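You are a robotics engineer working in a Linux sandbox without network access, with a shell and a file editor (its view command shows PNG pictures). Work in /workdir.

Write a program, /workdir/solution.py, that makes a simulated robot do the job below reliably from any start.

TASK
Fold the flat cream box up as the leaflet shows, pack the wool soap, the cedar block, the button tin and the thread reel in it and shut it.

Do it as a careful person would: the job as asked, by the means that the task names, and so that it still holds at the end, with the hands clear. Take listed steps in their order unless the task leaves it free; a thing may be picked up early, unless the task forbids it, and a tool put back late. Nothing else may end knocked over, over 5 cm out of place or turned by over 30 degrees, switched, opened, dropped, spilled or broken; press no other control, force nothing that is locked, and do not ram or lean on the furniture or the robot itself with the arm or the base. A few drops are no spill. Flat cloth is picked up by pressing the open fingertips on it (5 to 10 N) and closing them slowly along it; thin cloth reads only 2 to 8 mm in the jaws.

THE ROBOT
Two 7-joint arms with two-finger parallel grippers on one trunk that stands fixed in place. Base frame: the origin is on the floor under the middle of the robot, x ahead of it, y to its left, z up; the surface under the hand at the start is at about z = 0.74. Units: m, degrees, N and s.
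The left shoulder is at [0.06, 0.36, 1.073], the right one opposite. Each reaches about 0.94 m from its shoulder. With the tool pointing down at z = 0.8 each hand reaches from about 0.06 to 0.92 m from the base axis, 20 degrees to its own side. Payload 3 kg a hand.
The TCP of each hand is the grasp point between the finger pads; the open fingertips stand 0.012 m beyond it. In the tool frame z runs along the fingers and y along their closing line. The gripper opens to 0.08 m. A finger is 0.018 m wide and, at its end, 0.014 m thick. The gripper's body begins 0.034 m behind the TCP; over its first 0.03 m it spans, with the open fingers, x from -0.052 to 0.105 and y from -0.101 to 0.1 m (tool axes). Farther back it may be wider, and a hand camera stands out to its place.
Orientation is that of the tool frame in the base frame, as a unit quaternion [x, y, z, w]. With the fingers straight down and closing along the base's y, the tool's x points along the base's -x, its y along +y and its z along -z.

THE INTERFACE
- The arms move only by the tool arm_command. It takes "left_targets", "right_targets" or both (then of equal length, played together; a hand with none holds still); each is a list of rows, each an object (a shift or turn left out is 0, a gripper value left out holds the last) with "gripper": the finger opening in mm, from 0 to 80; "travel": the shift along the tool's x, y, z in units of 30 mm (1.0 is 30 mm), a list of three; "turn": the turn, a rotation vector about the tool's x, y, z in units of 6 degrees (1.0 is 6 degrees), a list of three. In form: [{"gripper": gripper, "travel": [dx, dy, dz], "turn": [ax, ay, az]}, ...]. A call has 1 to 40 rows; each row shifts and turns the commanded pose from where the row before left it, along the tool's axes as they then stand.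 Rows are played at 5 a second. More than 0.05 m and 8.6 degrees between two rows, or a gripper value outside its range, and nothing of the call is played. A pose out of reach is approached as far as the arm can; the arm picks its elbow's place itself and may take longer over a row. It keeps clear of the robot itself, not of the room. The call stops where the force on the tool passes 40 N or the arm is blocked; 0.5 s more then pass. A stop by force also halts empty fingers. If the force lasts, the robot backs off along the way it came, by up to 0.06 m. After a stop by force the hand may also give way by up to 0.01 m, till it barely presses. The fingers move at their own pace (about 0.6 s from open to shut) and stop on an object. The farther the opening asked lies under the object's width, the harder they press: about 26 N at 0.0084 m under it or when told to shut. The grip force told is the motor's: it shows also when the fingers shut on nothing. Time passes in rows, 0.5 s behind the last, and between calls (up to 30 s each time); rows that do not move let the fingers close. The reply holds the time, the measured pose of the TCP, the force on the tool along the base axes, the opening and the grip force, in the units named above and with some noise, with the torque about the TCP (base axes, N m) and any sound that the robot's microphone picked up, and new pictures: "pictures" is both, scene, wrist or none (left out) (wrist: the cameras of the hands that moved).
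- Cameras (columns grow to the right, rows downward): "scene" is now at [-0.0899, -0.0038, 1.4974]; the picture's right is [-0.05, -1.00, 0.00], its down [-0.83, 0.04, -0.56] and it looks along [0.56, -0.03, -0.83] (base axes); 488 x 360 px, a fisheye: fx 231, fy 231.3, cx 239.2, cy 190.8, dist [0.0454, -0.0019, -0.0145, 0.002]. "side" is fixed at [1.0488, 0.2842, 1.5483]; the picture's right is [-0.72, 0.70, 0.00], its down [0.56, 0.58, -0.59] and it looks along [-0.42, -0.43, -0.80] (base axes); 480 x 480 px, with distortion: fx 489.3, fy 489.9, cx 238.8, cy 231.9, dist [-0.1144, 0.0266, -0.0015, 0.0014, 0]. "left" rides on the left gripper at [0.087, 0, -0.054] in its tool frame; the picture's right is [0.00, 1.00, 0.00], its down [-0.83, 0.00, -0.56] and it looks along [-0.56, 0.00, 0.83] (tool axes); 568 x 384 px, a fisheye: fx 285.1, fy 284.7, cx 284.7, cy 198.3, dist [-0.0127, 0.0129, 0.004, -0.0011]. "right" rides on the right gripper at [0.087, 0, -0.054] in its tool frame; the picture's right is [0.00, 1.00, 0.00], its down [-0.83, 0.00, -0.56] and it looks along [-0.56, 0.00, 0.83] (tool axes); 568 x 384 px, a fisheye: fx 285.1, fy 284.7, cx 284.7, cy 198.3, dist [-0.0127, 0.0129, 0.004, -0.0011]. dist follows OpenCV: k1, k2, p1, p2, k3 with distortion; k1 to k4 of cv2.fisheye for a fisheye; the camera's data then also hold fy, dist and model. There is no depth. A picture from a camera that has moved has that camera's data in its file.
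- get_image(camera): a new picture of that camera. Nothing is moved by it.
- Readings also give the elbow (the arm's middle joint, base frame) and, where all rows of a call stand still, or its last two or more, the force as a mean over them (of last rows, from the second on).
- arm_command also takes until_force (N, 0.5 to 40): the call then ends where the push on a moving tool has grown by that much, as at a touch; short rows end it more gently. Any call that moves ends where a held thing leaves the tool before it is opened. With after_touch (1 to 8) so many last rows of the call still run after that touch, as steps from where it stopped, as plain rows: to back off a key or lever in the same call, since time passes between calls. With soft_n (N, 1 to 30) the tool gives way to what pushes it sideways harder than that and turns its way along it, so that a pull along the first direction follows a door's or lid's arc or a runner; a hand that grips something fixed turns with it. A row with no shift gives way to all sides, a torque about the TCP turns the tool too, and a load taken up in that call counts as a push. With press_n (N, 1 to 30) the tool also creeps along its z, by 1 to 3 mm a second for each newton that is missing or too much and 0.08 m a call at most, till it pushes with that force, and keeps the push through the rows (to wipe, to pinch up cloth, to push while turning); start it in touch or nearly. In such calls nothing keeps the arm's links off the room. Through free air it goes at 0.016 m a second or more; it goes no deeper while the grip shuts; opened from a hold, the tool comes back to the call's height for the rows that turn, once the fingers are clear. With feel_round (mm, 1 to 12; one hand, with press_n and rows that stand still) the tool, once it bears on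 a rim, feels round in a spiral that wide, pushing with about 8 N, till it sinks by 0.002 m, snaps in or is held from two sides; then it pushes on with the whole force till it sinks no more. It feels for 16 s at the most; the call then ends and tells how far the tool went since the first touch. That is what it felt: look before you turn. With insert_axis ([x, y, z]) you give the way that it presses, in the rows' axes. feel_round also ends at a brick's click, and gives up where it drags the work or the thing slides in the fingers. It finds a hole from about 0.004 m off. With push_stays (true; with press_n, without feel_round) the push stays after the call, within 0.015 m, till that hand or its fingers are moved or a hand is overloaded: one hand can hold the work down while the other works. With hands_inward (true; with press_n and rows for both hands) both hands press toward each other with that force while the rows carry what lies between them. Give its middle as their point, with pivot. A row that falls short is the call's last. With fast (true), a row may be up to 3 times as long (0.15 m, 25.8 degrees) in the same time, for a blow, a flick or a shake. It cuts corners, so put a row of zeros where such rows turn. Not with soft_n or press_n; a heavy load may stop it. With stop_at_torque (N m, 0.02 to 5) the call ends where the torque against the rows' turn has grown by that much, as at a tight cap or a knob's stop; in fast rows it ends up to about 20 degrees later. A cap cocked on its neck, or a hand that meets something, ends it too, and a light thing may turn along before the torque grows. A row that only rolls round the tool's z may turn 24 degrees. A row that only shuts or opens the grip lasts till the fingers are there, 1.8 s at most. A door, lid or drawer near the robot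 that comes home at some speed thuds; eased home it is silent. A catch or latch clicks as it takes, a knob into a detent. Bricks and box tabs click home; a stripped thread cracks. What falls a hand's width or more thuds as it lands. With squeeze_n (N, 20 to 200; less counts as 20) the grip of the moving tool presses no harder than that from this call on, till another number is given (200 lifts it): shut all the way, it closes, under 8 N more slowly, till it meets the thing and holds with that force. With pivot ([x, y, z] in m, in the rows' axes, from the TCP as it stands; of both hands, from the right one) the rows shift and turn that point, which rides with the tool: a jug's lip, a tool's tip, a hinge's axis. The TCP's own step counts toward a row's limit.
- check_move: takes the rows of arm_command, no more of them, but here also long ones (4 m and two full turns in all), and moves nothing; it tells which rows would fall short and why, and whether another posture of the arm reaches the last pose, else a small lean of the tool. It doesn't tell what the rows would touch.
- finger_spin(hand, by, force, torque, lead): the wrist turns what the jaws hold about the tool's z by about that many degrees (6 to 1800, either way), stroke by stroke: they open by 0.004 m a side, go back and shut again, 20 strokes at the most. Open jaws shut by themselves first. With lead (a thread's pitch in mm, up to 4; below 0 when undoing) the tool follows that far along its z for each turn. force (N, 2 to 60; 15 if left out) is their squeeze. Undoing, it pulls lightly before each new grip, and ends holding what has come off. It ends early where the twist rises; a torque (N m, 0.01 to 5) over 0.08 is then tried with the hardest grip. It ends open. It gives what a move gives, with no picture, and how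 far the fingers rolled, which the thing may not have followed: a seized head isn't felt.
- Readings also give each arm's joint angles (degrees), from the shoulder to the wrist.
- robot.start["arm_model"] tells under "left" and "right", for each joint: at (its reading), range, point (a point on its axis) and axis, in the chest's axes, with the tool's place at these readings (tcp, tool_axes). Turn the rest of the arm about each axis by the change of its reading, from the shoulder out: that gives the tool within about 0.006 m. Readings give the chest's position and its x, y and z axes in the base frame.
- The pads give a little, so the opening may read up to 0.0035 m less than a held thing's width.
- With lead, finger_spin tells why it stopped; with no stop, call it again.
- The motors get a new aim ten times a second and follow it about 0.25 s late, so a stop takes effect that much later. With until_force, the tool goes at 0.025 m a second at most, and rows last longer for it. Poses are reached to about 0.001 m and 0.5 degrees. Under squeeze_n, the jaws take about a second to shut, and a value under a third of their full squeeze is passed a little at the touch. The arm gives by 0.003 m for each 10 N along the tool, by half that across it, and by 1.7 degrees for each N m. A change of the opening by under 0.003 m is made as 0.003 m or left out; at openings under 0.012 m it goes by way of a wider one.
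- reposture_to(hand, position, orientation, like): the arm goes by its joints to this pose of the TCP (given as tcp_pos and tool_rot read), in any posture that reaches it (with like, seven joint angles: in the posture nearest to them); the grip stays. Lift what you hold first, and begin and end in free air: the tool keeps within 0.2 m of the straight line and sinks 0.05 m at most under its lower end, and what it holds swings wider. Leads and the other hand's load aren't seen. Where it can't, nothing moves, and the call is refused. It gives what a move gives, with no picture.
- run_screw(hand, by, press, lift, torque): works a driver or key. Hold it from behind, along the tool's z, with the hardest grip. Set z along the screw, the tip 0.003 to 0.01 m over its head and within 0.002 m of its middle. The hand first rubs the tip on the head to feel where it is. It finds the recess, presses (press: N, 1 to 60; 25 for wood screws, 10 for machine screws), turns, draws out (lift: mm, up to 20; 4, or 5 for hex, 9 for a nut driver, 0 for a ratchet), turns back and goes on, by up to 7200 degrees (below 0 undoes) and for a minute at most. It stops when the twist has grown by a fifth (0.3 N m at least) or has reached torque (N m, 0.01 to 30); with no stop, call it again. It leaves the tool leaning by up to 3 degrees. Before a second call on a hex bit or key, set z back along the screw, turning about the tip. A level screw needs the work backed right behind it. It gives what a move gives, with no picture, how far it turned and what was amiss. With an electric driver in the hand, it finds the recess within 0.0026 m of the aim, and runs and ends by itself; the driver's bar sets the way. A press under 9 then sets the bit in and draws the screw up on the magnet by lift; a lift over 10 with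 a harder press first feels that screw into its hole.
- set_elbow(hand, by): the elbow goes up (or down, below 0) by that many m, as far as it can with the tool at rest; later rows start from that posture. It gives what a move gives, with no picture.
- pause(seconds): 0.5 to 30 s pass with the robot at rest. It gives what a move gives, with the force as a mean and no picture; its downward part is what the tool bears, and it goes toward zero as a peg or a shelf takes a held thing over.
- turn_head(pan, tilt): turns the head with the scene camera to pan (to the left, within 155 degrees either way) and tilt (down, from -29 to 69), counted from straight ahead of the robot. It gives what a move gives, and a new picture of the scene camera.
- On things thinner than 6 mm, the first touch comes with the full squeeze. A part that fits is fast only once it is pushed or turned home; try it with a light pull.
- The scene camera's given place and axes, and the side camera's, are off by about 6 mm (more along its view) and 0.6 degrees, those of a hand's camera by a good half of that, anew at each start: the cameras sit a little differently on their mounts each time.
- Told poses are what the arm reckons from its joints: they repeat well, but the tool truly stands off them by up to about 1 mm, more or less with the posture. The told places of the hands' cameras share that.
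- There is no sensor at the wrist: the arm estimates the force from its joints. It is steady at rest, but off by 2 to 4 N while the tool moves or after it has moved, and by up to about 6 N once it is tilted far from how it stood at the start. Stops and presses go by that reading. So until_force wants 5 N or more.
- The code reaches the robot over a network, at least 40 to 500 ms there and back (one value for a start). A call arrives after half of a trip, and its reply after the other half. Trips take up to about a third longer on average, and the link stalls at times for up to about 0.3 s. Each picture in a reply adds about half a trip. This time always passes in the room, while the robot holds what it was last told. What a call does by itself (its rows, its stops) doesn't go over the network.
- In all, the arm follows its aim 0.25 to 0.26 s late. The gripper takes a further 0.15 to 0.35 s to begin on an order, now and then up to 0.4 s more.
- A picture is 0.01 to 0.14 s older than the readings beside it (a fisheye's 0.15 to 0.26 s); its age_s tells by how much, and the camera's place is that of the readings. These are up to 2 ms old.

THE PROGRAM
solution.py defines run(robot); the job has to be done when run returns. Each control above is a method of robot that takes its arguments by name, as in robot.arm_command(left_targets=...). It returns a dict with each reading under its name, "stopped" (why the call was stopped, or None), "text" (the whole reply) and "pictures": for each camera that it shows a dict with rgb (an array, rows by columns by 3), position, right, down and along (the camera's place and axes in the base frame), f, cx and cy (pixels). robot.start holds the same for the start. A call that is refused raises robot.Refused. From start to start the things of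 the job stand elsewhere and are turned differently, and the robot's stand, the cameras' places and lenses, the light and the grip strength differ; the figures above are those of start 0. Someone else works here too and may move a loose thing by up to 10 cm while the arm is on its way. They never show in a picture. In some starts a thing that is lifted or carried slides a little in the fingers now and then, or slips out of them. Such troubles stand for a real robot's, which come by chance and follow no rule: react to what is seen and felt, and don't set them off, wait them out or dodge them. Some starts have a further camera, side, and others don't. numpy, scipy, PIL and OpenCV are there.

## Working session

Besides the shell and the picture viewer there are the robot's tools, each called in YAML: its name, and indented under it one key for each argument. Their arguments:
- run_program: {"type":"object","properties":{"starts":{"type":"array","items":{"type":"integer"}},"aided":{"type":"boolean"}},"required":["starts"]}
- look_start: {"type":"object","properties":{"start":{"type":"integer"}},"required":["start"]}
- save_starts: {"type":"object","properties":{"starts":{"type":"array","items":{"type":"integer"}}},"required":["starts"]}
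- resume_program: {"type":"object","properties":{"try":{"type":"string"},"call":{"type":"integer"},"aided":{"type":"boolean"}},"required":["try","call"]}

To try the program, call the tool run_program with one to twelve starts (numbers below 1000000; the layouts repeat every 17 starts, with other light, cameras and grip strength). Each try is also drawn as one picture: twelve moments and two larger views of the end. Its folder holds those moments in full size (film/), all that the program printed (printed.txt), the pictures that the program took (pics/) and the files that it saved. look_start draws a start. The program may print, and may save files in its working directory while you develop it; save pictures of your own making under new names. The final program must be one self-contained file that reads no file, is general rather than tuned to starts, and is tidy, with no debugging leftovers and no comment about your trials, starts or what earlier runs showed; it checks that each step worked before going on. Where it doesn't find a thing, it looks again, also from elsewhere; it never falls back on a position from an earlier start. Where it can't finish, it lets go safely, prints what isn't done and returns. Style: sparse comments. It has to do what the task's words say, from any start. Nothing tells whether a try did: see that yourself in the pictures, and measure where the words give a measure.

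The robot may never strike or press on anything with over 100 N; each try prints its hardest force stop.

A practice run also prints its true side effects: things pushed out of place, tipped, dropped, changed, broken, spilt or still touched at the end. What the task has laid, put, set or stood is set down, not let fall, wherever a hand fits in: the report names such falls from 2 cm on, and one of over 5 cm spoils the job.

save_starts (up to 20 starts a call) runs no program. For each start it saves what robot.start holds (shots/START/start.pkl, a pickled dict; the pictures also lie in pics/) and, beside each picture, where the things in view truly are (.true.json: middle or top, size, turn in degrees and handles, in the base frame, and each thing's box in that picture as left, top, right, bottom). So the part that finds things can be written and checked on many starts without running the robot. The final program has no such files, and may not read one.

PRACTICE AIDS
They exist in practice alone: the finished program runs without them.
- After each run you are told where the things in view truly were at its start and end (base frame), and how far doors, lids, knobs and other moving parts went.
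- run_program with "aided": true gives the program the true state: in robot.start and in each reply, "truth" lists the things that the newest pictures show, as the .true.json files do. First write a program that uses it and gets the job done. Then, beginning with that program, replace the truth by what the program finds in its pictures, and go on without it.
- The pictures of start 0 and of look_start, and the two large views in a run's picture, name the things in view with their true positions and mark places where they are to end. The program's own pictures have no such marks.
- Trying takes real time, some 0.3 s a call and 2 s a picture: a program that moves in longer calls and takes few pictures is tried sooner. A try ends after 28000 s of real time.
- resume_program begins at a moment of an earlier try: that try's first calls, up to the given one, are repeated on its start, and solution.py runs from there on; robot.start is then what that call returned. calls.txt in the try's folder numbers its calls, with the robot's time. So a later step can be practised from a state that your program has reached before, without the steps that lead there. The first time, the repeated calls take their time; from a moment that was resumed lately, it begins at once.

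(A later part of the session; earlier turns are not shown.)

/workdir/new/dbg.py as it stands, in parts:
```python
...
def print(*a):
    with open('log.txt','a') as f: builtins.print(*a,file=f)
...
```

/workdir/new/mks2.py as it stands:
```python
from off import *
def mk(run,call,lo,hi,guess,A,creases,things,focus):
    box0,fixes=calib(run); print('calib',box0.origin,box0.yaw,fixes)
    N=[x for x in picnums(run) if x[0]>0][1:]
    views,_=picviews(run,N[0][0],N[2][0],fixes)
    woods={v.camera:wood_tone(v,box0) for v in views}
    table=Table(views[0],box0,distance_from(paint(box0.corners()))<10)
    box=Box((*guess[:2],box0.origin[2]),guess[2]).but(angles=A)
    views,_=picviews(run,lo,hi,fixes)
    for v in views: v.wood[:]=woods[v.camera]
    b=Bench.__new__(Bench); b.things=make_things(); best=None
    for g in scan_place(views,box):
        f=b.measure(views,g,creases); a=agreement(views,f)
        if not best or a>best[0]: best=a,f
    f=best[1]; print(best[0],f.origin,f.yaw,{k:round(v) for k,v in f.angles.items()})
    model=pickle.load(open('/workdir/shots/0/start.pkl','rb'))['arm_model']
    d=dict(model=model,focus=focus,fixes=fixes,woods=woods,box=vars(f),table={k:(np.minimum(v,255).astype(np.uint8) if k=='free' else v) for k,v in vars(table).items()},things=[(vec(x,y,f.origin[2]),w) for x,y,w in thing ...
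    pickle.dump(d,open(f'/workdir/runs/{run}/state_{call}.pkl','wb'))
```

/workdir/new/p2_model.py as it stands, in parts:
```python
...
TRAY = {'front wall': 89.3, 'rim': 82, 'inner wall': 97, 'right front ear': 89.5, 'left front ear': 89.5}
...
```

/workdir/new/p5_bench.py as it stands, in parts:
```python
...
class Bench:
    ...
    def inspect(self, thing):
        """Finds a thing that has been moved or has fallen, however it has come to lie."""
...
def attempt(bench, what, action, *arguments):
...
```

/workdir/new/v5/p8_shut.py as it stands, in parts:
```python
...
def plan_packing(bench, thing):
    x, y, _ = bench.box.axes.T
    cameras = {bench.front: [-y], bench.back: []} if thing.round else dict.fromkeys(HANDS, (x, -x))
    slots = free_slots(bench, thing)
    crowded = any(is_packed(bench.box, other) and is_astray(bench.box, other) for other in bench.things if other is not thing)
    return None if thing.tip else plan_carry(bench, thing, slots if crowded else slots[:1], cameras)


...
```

View /workdir/v156.png

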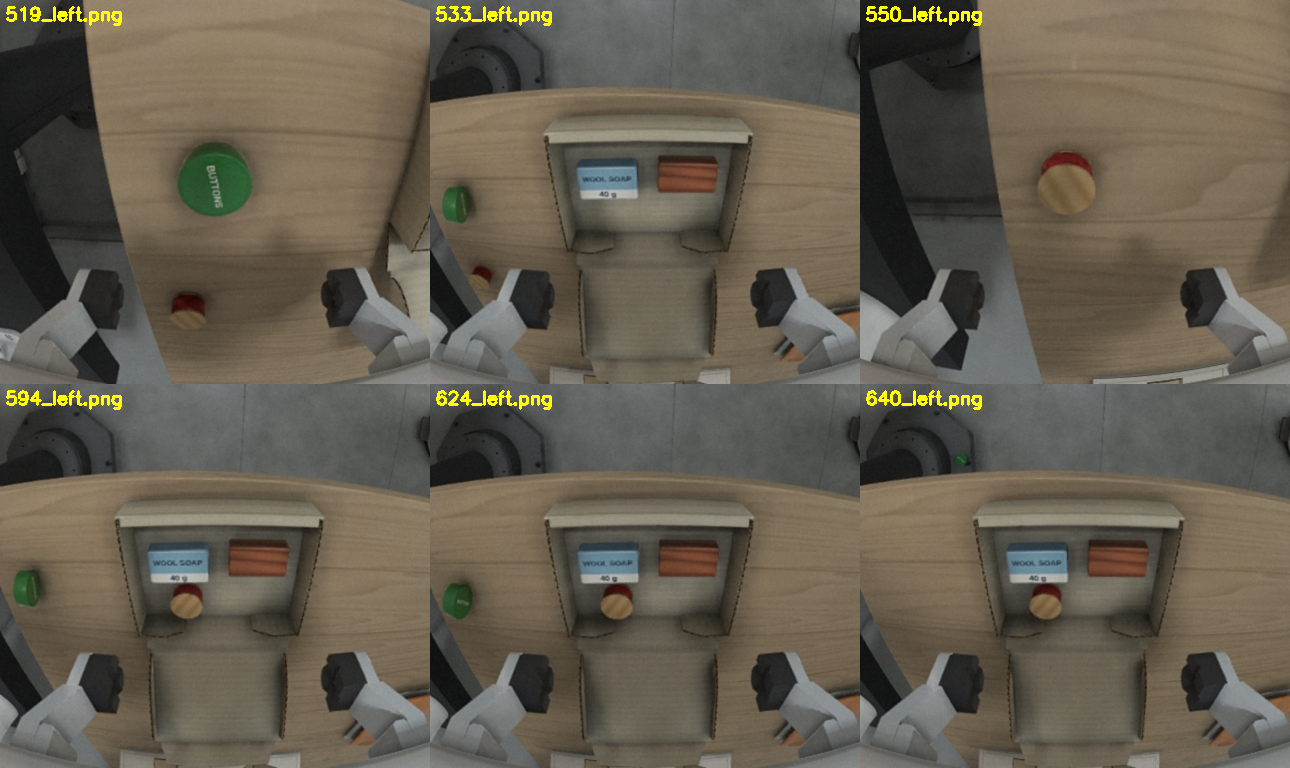

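```bash
cd /workdir/new && sed -n '/^Tip = /,/^def make_things/p' p4_find.py; sed -n '/^def make_things/,/^$/p' p4_find.py
```

```text
Tip = collections.namedtuple('Tip', 'turn angle middle')


def tipped_axes(yaw, turn, angle):
    """The axes of a thing that leans by angle toward the bearing turn from its length."""
    return Rotation.from_euler('ZYZ', np.transpose([yaw + turn, angle, -turn]), degrees=True).as_matrix()


class Thing:
    """One of the things to pack; its colour is rated against the wood, and a share of its top lacks it."""

    def __init__(self, name, size, is_round, plain, slot, colour):
        self.name, self.size, self.round, self.plain, self.colour = name, vec(*size), is_round, plain, colour
        self.slot, self.place, self.yaw, self.tip = vec(*slot, CARD), None, 0.0, None
        self.sure = 0.16 if plain == 1 else 0.42
        self.snags, self.stations = [], []

    @property
    def radius(self):
        return self.size[0] / 2 if self.round else np.linalg.norm(self.size[:2]) / 2

    def rate(self, tones):
        return self.colour(tones[..., 1], tones[..., 2])

    def level(self, height, yaw, share=1):
        ring = cs(np.arange(0, 360, 18)).T if self.round else vec((1, -1), (-1, -1), (-1, 2 * share - 1), (1, 2 * share - 1))
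        return np.c_[ring * self.size[:2] / 2, np.full(len(ring), height)] @ rot(Z, yaw).T

    def corners(self, yaw):
        return np.vstack([self.level(0, yaw), self.level(self.size[2], yaw)])

    def body(self):
        """Its corners as it lies, from the spot under its middle."""
        if not self.tip:
            return self.corners(self.yaw)
        return (self.corners(0) - self.size * Z / 2) @ tipped_axes(self.yaw, *self.tip[:2]).T + self.tip.middle * Z

    def skin(self):
        """Points 4 mm apart on the coloured part of its surface, about its middle, and their normals."""
        half = self.size / 2
        xs, ys, zs = (np.linspace(2 - h, h - 2, round(h / 2)) for h in half)
        if self.round:
            rim = [(half[0] * out, out) for out in cs(np.arange(0, 360, np.degrees(4 / half[0]))).T]
        else:
            rim = [((s * half[0], y), (s, 0)) for s in SIDES for y in ys] + [((x, s * half[1]), (0, s)) for s in SIDES for x in xs]
        faces = [((*point, z), (*out, 0)) for point, out in rim for z in zs]
        faces += [((x, y, s * half[2]), s * Z) for s, plain in ((1, self.plain), (-1, int(self.plain))) for x in xs for y in ys
                  if np.hypot(x, y) < self.radius and y > (2 * plain - 1) * half[1]]
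        return np.array(faces).swapaxes(0, 1)

    def solid(self):
        sides = cs(self.yaw + np.arange(0, 360, 45 if self.round else 90)).T
        normals = np.vstack([np.c_[sides, np.zeros(len(sides))], Z])
        return normals, ((self.body() + self.place) @ normals.T).max(0)

    def template(self, eye, yaw, cell):
        """Its coloured part less its surroundings, and its plain part, as cast from the eye on the level of its middle."""
        def shadow(points):
            fine = paint([cast(eye, points, self.size[2] / 2) * 3 * CELL / cell], (3 * n, 3 * n), -CELL * (3 * n - 1) / 2)
            return fine.reshape(n, 3, n, 3).mean((1, 3))

        n = 2 * int(64 / cell) + 1
        whole = shadow(self.corners(yaw))
        coloured = whole * (1 - shadow(self.level(self.size[2], yaw, self.plain))) if self.plain else whole
        around = cv2.dilate(whole, cv2.getStructuringElement(cv2.MORPH_ELLIPSE, (2 * int(7 / cell) + 1,) * 2)) - coloured
        parts = coloured / (coloured.sum() + 1) - around / around.sum(), (whole - coloured) / whole.sum()
        return np.float32(parts), coloured.sum() * cell ** 2

    def match(self, views, near, reach, cell, yaws, solids=()):
        """The best place and yaw within reach of near, and how well the best view bears them out."""
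        steps = cell * np.arange(-int(reach / cell) - int(64 / cell), int(reach / cell) + int(64 / cell) + 1)
        points = near + np.stack(np.meshgrid(steps, steps, self.size[2] / 2, indexing='ij'), -1)[:, :, 0]
        scores, proofs, hints, weights = [], [], [], []
        for view in views:
            tones = view.read(view.project(points))
            glare = ramp(tones[..., 0], 5.3, 5.45)
            seen = view.sees_map(points, solids)
            colour = np.float32(self.rate(tones - view.wood) * seen)
            rating = np.float32((np.maximum(colour, glare / 2) - 0.5) * seen)
            pale = np.float32(ramp(-warmth(tones - view.wood), 0.04, 0.16) * seen * (not self.round))
            templates = [self.template(view.eye - near, yaw, cell) for yaw in yaws]
            scores.append([cv2.matchTemplate(rating, parts[0], cv2.TM_CCORR) for parts, _ in templates])
            proofs.append(np.minimum(scores[-1], [2 * cv2.matchTemplate(colour, parts[0], cv2.TM_CCORR) for parts, _ in templates]))
            hints.append([cv2.matchTemplate(pale, parts[1], cv2.TM_CCORR) for parts, _ in templates])
            weights.append(templates[0][1] * (view.eye - near)[2] / np.linalg.norm(view.eye - near) ** 3)
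        proof = np.max(proofs, 0)
        total = np.tensordot(weights, scores + 0.6 * np.array(hints) + (proof > self.sure / 2), 1)
        k, i, j = np.unravel_index(total.argmax(), total.shape)
        return near + cell * (vec(i, j, 0) - int(reach / cell) * (X + Y)), yaws[k], proof[k, i, j]

    def fit(self, views, near, reach, solids=()):
        turns = [0] if self.round else np.arange(0, 360 if self.plain else 180, 15)
        place, yaw, _ = self.match(views, near, reach, 3, turns, solids)
        return self.match(views, place, 6, 1, [0] if self.round else yaw + np.arange(-14, 15, 2), solids)

    def search(self, views, height, allowed, solids=()):
        """Tries the spots of the table that show most of its colour."""
        total, seen_by = 0, 0.01
        for view in views:
            tones, seen = from_above(view, height + self.size[2] / 2, solids=solids)
            rating = self.rate(tones - view.wood) * seen
            total = total + cv2.blur(rating, (7, 7)) - 1.3 * cv2.blur(rating, (31, 31))
            seen_by = seen_by + seen
        total, found = total / seen_by * allowed, []
        for _ in range(4):
            near = GRID[np.unravel_index(total.argmax(), total.shape)] + height * Z
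            total[np.linalg.norm(GRID[..., :2] - near[:2], axis=2) < 45] = 0
            found.append(self.fit(views, near, 27, solids))
        return max(found, key=lambda guess: guess[2])

    def fit_tipped(self, views, near, solids):
        """Place, yaw and tip, in any attitude, at which its surface covers most of its colour, and the share that does."""
        def lie(x, y, gap, yaw, turn, angle):
            R = tipped_axes(yaw, turn, angle)
            return R, np.transpose([x, y, np.maximum(gap, 0) - (R @ corners.T)[..., 2, :].min(-1)])

        def cover(guesses):
            R, middle = lie(*guesses)
            places, facing = points @ R.swapaxes(1, 2) + middle[:, None], normals @ R.swapaxes(1, 2)
            cell = tuple(np.moveaxis(np.clip(np.round((places - space[0, 0, 0]) / 4), 0, 39).astype(int), -1, 0))
            coloured = whole = 0
            for view, rating, seen in zip(views, ratings, sights):
                toward = view.eye - near - places
                area = np.maximum((facing * toward).sum(2), 0) / np.linalg.norm(toward, axis=2) ** 3 * seen[cell]
                coloured = coloured + (area * view.read(view.project(near + places), rating)).sum(1)
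                whole = whole + area.sum(1)
            return (0.2 + self.sure / 2) * whole - coloured, coloured / (whole + 1e-4)

        def solve(gap, turn, angles):
            bounds = (-40, 40), (-40, 40), (-10, gap), (0, 360), (turn, turn), angles
            return differential_evolution(lambda guesses: cover(guesses)[0], bounds, strategy='rand1bin', maxiter=80, popsize=12,
                                          tol=0, seed=0, polish=False, vectorized=True, updating='deferred')

        (points, normals), corners = self.skin(), self.corners(0) - self.size * Z / 2
        space = np.moveaxis(4 * np.indices((40, 40, 40)), 0, -1) + (-78, -78, 4)
        ratings = [np.float32(self.rate(view.tones - view.wood)) for view in views]
        sights = [view.sees(near + space.reshape(-1, 3), solids).reshape(space.shape[:3]) for view in views]
        flat = [solve(6, 0, angles) for angles in ((0, 1), (179, 180))]
        free = [solve(45, turn, (-180, 180)) for turn in ([0] if self.round else [0, 90])]
        best = min([(1.06 * run.fun, *run.x) for run in flat] + [(run.fun, *run.x) for run in free])[1:]
        (R, middle), (gap, yaw, turn, angle) = lie(*best), best[2:]
        propped = gap_to(solids, near + middle + points @ R.T) < 6
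        tipped = abs(wrap(angle, 180)) > (12 if propped else 30) or propped and gap > 10
        return near + middle * (1, 1, 0), yaw, Tip(int(turn), angle, middle[2]) if tipped else None, cover(vec(best).T)[1][0]


def ramp(value, low, high):
    return np.clip((value - low) / (high - low), 0, 1)


def make_things():
def make_things():
    return [Thing('wool soap', (56, 36, 19), False, 0.33, (36, -9),
                  lambda red, blue: ramp(-red, 0.19, 0.28) * ramp(blue, 0.13, 0.22)),
            Thing('cedar block', (55, 32, 18), False, 0, (-36, -12),
                  lambda red, blue: ramp(red, 0.12, 0.22) * ramp(-red, -0.6, -0.48) * ramp(blue + 0.4 * red, -0.08, -0.02)),
            Thing('button tin', (42, 42, 18), True, 0, (-31, 33),
                  lambda red, blue: ramp(-red, 0.15, 0.25) * ramp(-red - blue, 0.15, 0.3)),
            Thing('thread reel', (32, 32, 21), True, 1, (32, 35),
                  lambda red, blue: ramp(red, 0.35, 0.6) * ramp(blue, -0.2, -0.1))]
```

```bash
cd /workdir/new && python3 -c "
from mks2 import *
A={'right side':88,'left side':88,'right back ear':90,'left back ear':90,**TRAY,'right wing':95,'left wing':95,'flap':46,'back wall':35}
mk('174_start156',482,533,534,(576,15,182),A,{'back wall':(21,54)},[(539,22,2),(613,29,2),(360,-13,0),(336,-148,0)],40)
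mk('174_start156',543,594,595,(576,15,182),A,{'back wall':(21,54)},[(539,22,2),(613,29,2),(360,-13,0),(545,-22,0)],40)
" | cut -c1-120
cat > extra.py <<'E'
def tin(bench):
    t=bench.things[2]; bench.inspect(t); print('TRUE',bench.robot.T[t.name])
    for k in range(2):
        plan=plan_packing(bench,t)
        if k==0: PICS[0]=['left']
        attempt(bench,'tin',pack_thing,bench,t); PICS[0]=None; print('TRUE',bench.robot.T[t.name])
        break
STAGES=[tin]
E
./bld 174_start156 543 tin tin
```

```text
calib [524.2 -79.2 740.6] 168.8521934779585 {'scene': array([ 1.5, -1.9, -7.9,  0. ,  0.2, -0.1]), 'left': array([-3.2, 
0.7013665118220258 [576.9  14.6 740.6] 181.67406953165656 {'front wall': 89, 'rim': 82, 'inner wall': 97, 'back wall': 3
calib [524.2 -79.2 740.6] 168.8521934779585 {'scene': array([ 1.5, -1.9, -7.9,  0. ,  0.2, -0.1]), 'left': array([-3.2, 
0.6871320798218722 [577.   14.8 740.6] 181.6742117682434 {'front wall': 89, 'rim': 82, 'inner wall': 97, 'back wall': 36
```

resume_program:
  try: "174_start156"
  call: 543
  aided: true

```text
start 156: the program ran to its end; ended at 931 s after 64 calls; force stops 1, the hardest at 40 N; side effects: none; picture: runs/185_start156/film.png
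truly, at the start (base frame, m): flat cream box middle [0.524, -0.079, 0.741], turned 169.0 degrees; wool soap middle [0.826, -0.003, 0.749], turned -10.0 degrees; flat cream box inside top [0.524, -0.081, 0.743], turned 169.0 degrees; cedar block middle [0.705, -0.22, 0.749], turned 149.0 degrees; button tin middle [0.36, -0.013, 0.749], turned -80.0 degrees; thread reel middle [0.336, -0.148, 0.75], turned 123.0 degrees; flat cream box inner wall middle [0.55, 0.05, 0.741], turned to 0.0 degrees (shut 90.0, open 0.0); flat cream box lid middle [0.491, -0.243, 0.741], turned to -0.0 degrees (shut 90.0, open 0.0); flat cream box lid flap middle [0.476, -0.318, 0.741], turned to 0.0 degrees (shut 90.0, open 0.0); flat cream box wall top middle [0.545, 0.028, 0.741], turned to -0.0 degrees (shut 90.0, open 0.0); flat cream box left lid wing middle [0.58, -0.264, 0.741], turned to 0.0 degrees (shut 90.0, open 0.0); flat cream box right lid wing middle [0.401, -0.228, 0.741], turned to 0.0 degrees (shut 90.0, open 0.0); flat cream box back wall middle [0.507, -0.164, 0.741], turned to -0.0 degrees (shut 90.0, open 0.0); flat cream box right front ear middle [0.442, 0.026, 0.741], turned to -0.0 degrees (shut 90.0, open 0.0); flat cream box front wall middle [0.541, 0.005, 0.741], turned to -0.0 degrees (shut 90.0, open 0.0); flat cream box left back ear middle [0.606, -0.183, 0.741], turned to 0.0 degrees (shut 90.0, open 0.0)
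truly, at the end (base frame, m): flat cream box middle [0.576, 0.015, 0.741], turned -178.0 degrees; wool soap middle [0.539, 0.022, 0.752], turned 2.0 degrees; flat cream box inside top [0.576, 0.013, 0.743], turned -178.0 degrees; cedar block middle [0.613, 0.029, 0.752], turned -178.0 degrees; button tin middle [0.36, -0.007, 0.761], turned -94.0 degrees; thread reel middle [0.545, -0.022, 0.753], turned 61.0 degrees; flat cream box lid flap middle [0.582, -0.184, 0.853], turned to 44.7 degrees (shut 90.0, open 0.0); flat cream box left lid wing middle [0.656, -0.124, 0.814], turned to 96.1 degrees (shut 90.0, open 0.0); flat cream box lid middle [0.581, -0.133, 0.801], turned to 2.0 degrees (shut 90.0, open 0.0); flat cream box right lid wing middle [0.505, -0.129, 0.814], turned to 96.3 degrees (shut 90.0, open 0.0); flat cream box wall top middle [0.575, 0.078, 0.781], turned to 80.7 degrees (shut 90.0, open 0.0); flat cream box front wall middle [0.575, 0.082, 0.761], turned to 89.3 degrees (shut 90.0, open 0.0); flat cream box inner wall middle [0.575, 0.074, 0.762], turned to 98.1 degrees (shut 90.0, open 0.0); flat cream box left front ear middle [0.632, 0.08, 0.762], turned to 89.5 degrees (shut 90.0, open 0.0); flat cream box right front ear middle [0.517, 0.076, 0.761], turned to 89.5 degrees (shut 90.0, open 0.0); flat cream box back wall middle [0.579, -0.068, 0.753], turned to 35.0 degrees (shut 90.0, open 0.0)
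truly, parts that move: flat cream box inner wall turns from 90 (shut) to 0 (open) degrees: 0 at the start, -0.1 to 106.5 on the way, 98.1 at the end; flat cream box lid turns from 90 (shut) to 0 (open) degrees: -0 at the start, -0 to 13.4 on the way, 2 at the end; flat cream box lid flap turns from 90 (shut) to 0 (open) degrees: 0 at the start, 0 to 95.4 on the way, 44.7 at the end; flat cream box wall top turns from 90 (shut) to 0 (open) degrees: -0 at the start, -0.4 to 98.6 on the way, 80.7 at the end; flat cream box left lid wing turns from 90 (shut) to 0 (open) degrees: 0 at the start, 0 to 161 on the way, 96.1 at the end; flat cream box right lid wing turns from 90 (shut) to 0 (open) degrees: 0 at the start, 0 to 161.2 on the way, 96.3 at the end; flat cream box back wall turns from 90 (shut) to 0 (open) degrees: -0 at the start, -0.1 to 35 on the way, 35 at the end; flat cream box right front ear turns from 90 (shut) to 0 (open) degrees: -0 at the start, -44.2 to 158 on the way, 89.5 at the end
```

```bash
cd /workdir/new && d=$(ls -dt ../runs/*/ | head -1); grep -v "look " $d/log.txt | cut -c1-260; grep "carry" $d/trace.txt | grep -v "fly<" | cut -c1-110
```

```text
  INSPECT 554 button tin [215.  15.] -3 [ 0. 78. 22.] e[2. 1.] z21 tilt 99
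TRUE {'name': 'button tin', 'centre': [0.36, -0.008, 0.761], 'size': [0.042, 0.042, 0.018], 'yaw': -96.0, 'tilt': 99, 'foot_top_z': [0.736, 0.786]}
   STOP 571 stopped in row 1 (right hand): the held thing left the tool; the commanded pose is now the measured one
button tin: nothing in the fingers
  INSPECT 605 button tin [214.  15.] -5 [  0. 103.  22.] e[ 4. -0.] z21 tilt 99
  carry 605 button tin right turn 180 tilt -47 lift 78 2 [362.4  -7. ] -> [428. -80.] off [-64.2  72.6] err (array([ 3.8, -0.4]), 0, 99)
TRUE {'name': 'button tin', 'centre': [0.36, -0.007, 0.761], 'size': [0.042, 0.042, 0.018], 'yaw': -94.0, 'tilt': 99, 'foot_top_z': [0.736, 0.786]}
## tin call 607 t 930.8
567 896 carry<carry R[242.6 13.9 67.4] lag[0.5 -0.3 -0.4] F[2 0 0] g64 o0.4 l357 e-283 j[-108 64] | [0.9 -0.3]
569 899 carry<carry R[210.1 16 36.7] lag[0.8 0.3 -0.4] F[3 0 -0] g64 o0.4 l357 e-279 j[-114 64] | [0.9 -0.3] 0
571 901 carry<carry R[207.6 14.1 48 ] lag[0 0 0] F[2 0 2] g0 o0.0 l357 e-280 j[-114 64] | [0.9 -0.3] 0 Rbe=87
573 903 carry<carry R[208.3 14 48.1] lag[0.7 -0.1 0.1] F[1 0 -0] g50 o0.0 l357 e-280 j[-114 64] | [0.9 -0.3] 0
575 904 carry<carry R[266.6 11.4 100.7] lag[-0.4 0 -0.8] F[2 1 -3] g50 o0.0 l357 e-286 j[-100 61] | [0.9 -0.3]
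577 906 carry<carry R[266.8 11.1 100.7] lag[-0.2 -0.3 -0.8] F[2 1 -2] g80 o0.1 l357 e-286 j[-100 61] | [0.9 -0
```

```bash
cd /workdir/new && ls && wc -l p*.py && cat extra.py && cat fin bld
```

```text
belief.py
bld
c1.py
c2.py
c3.py
c4.py
c5.py
chk_col.py
dbg.py
drop.tpl
ed.py
el
extra.plain
extra.py
extra.shut
fin
final_v1.py
final_v2.py
final_v3.py
final_v4.py
final_v5.py
lg
mk
mks2.py
mkstate.py
o1.py
o10.py
o11.py
o12.py
o13.py
o14.py
o15.py
o16.py
o17.py
o18.py
o19.py
o2.py
o20.py
o21.py
o3.py
o4.py
o5.py
o6.py
o7.py
o8.py
o9.py
off.py
p0_math.py
p1_arms.py
p2_model.py
p3_eyes.py
p4_find.py
p5_bench.py
p6_move.py
p7_fold.py
p8_shut.py
packstates
probe.tpl
probe2.tpl
r1.py
sm
t1.py
t2.py
t3.py
t4.py
tr
v3
v4
v5
vt.py
   84 p0_math.py
  243 p1_arms.py
  137 p2_model.py
  191 p3_eyes.py
  268 p4_find.py
  238 p5_bench.py
  277 p6_move.py
  351 p7_fold.py
  253 p8_shut.py
 2042 total
def tin(bench):
    t=bench.things[2]; bench.inspect(t); print('TRUE',bench.robot.T[t.name])
    for k in range(2):
        plan=plan_packing(bench,t)
        if k==0: PICS[0]=['left']
        attempt(bench,'tin',pack_thing,bench,t); PICS[0]=None; print('TRUE',bench.robot.T[t.name])
        break
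STAGES=[tin]
#!/usr/bin/env python3
import glob,os,ast,re,py_compile,collections
os.chdir('/workdir/new')
s='\n\n\n'.join(open(f).read().strip('\n') for f in sorted(glob.glob('p[0-9]_*.py')))+'\n'
open('../solution.py','w').write(s); py_compile.compile('../solution.py',doraise=True)
t=ast.parse(s)
loads=collections.Counter(); defs=set()
for n in ast.walk(t):
    if isinstance(n,ast.Name):
        if isinstance(n.ctx,ast.Load): loads[n.id]+=1
        else: defs.add(n.id)
    elif isinstance(n,ast.Attribute):
        if isinstance(n.ctx,ast.Load): loads[n.attr]+=1
        else: defs.add(n.attr)
    elif isinstance(n,(ast.FunctionDef,ast.ClassDef)): defs.add(n.name)
    elif isinstance(n,(ast.Import,ast.ImportFrom)): defs|={a.asname or a.name for a in n.names}
print('unused:',[d for d in defs if not loads[d]])
for f in ast.walk(t):
    if isinstance(f,ast.FunctionDef):
        l={n.id for n in ast.walk(f) if isinstance(n,ast.Name) and isinstance(n.ctx,ast.Load)}
        st={n.id for n in ast.walk(f) if isinstance(n,ast.Name) and not isinstance(n.ctx,ast.Load)}|{a.arg for a in f.args.args}
        u=st-l-{'_','self'}
        if u: print(f.name,u)
print(len(s.splitlines()),'lines; longest',max(map(len,s.splitlines())),'; triple blanks',len(re.findall(r'\n\n\n\n',s)))
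print([l for l in s.splitlines() if re.search(r'truth|open\(|pickle|imwrite|TODO|start \d',l)])
#!/usr/bin/env python3
# bld [last]  |  bld RUN CALL first [last]
import sys,glob,zlib,base64,os,py_compile
os.chdir('/workdir/new'); a=sys.argv[1:]
s=''.join(open(f).read() for f in sorted(glob.glob('p[0-9]_*.py'))+['dbg.py']+glob.glob('extra.py'))
if len(a)>=3:
    f=glob.glob(f'/workdir/runs/{a[0]}*/state_{a[1]}.pkl')[0]
    s+='SAVED=%r\ndef run(robot): drive(robot,STAGES,SAVED,%s,%r,%r)\n'%(base64.b64encode(zlib.compress(open(f,'rb').read())).decode(),a[1],a[2],a[3] if len(a)>3 else None)
else: s+='def run(robot): drive(robot,STAGES,last=%r)\n'%(a[0] if a else None)
open('../solution.py','w').write(s); py_compile.compile('../solution.py',doraise=True)
```

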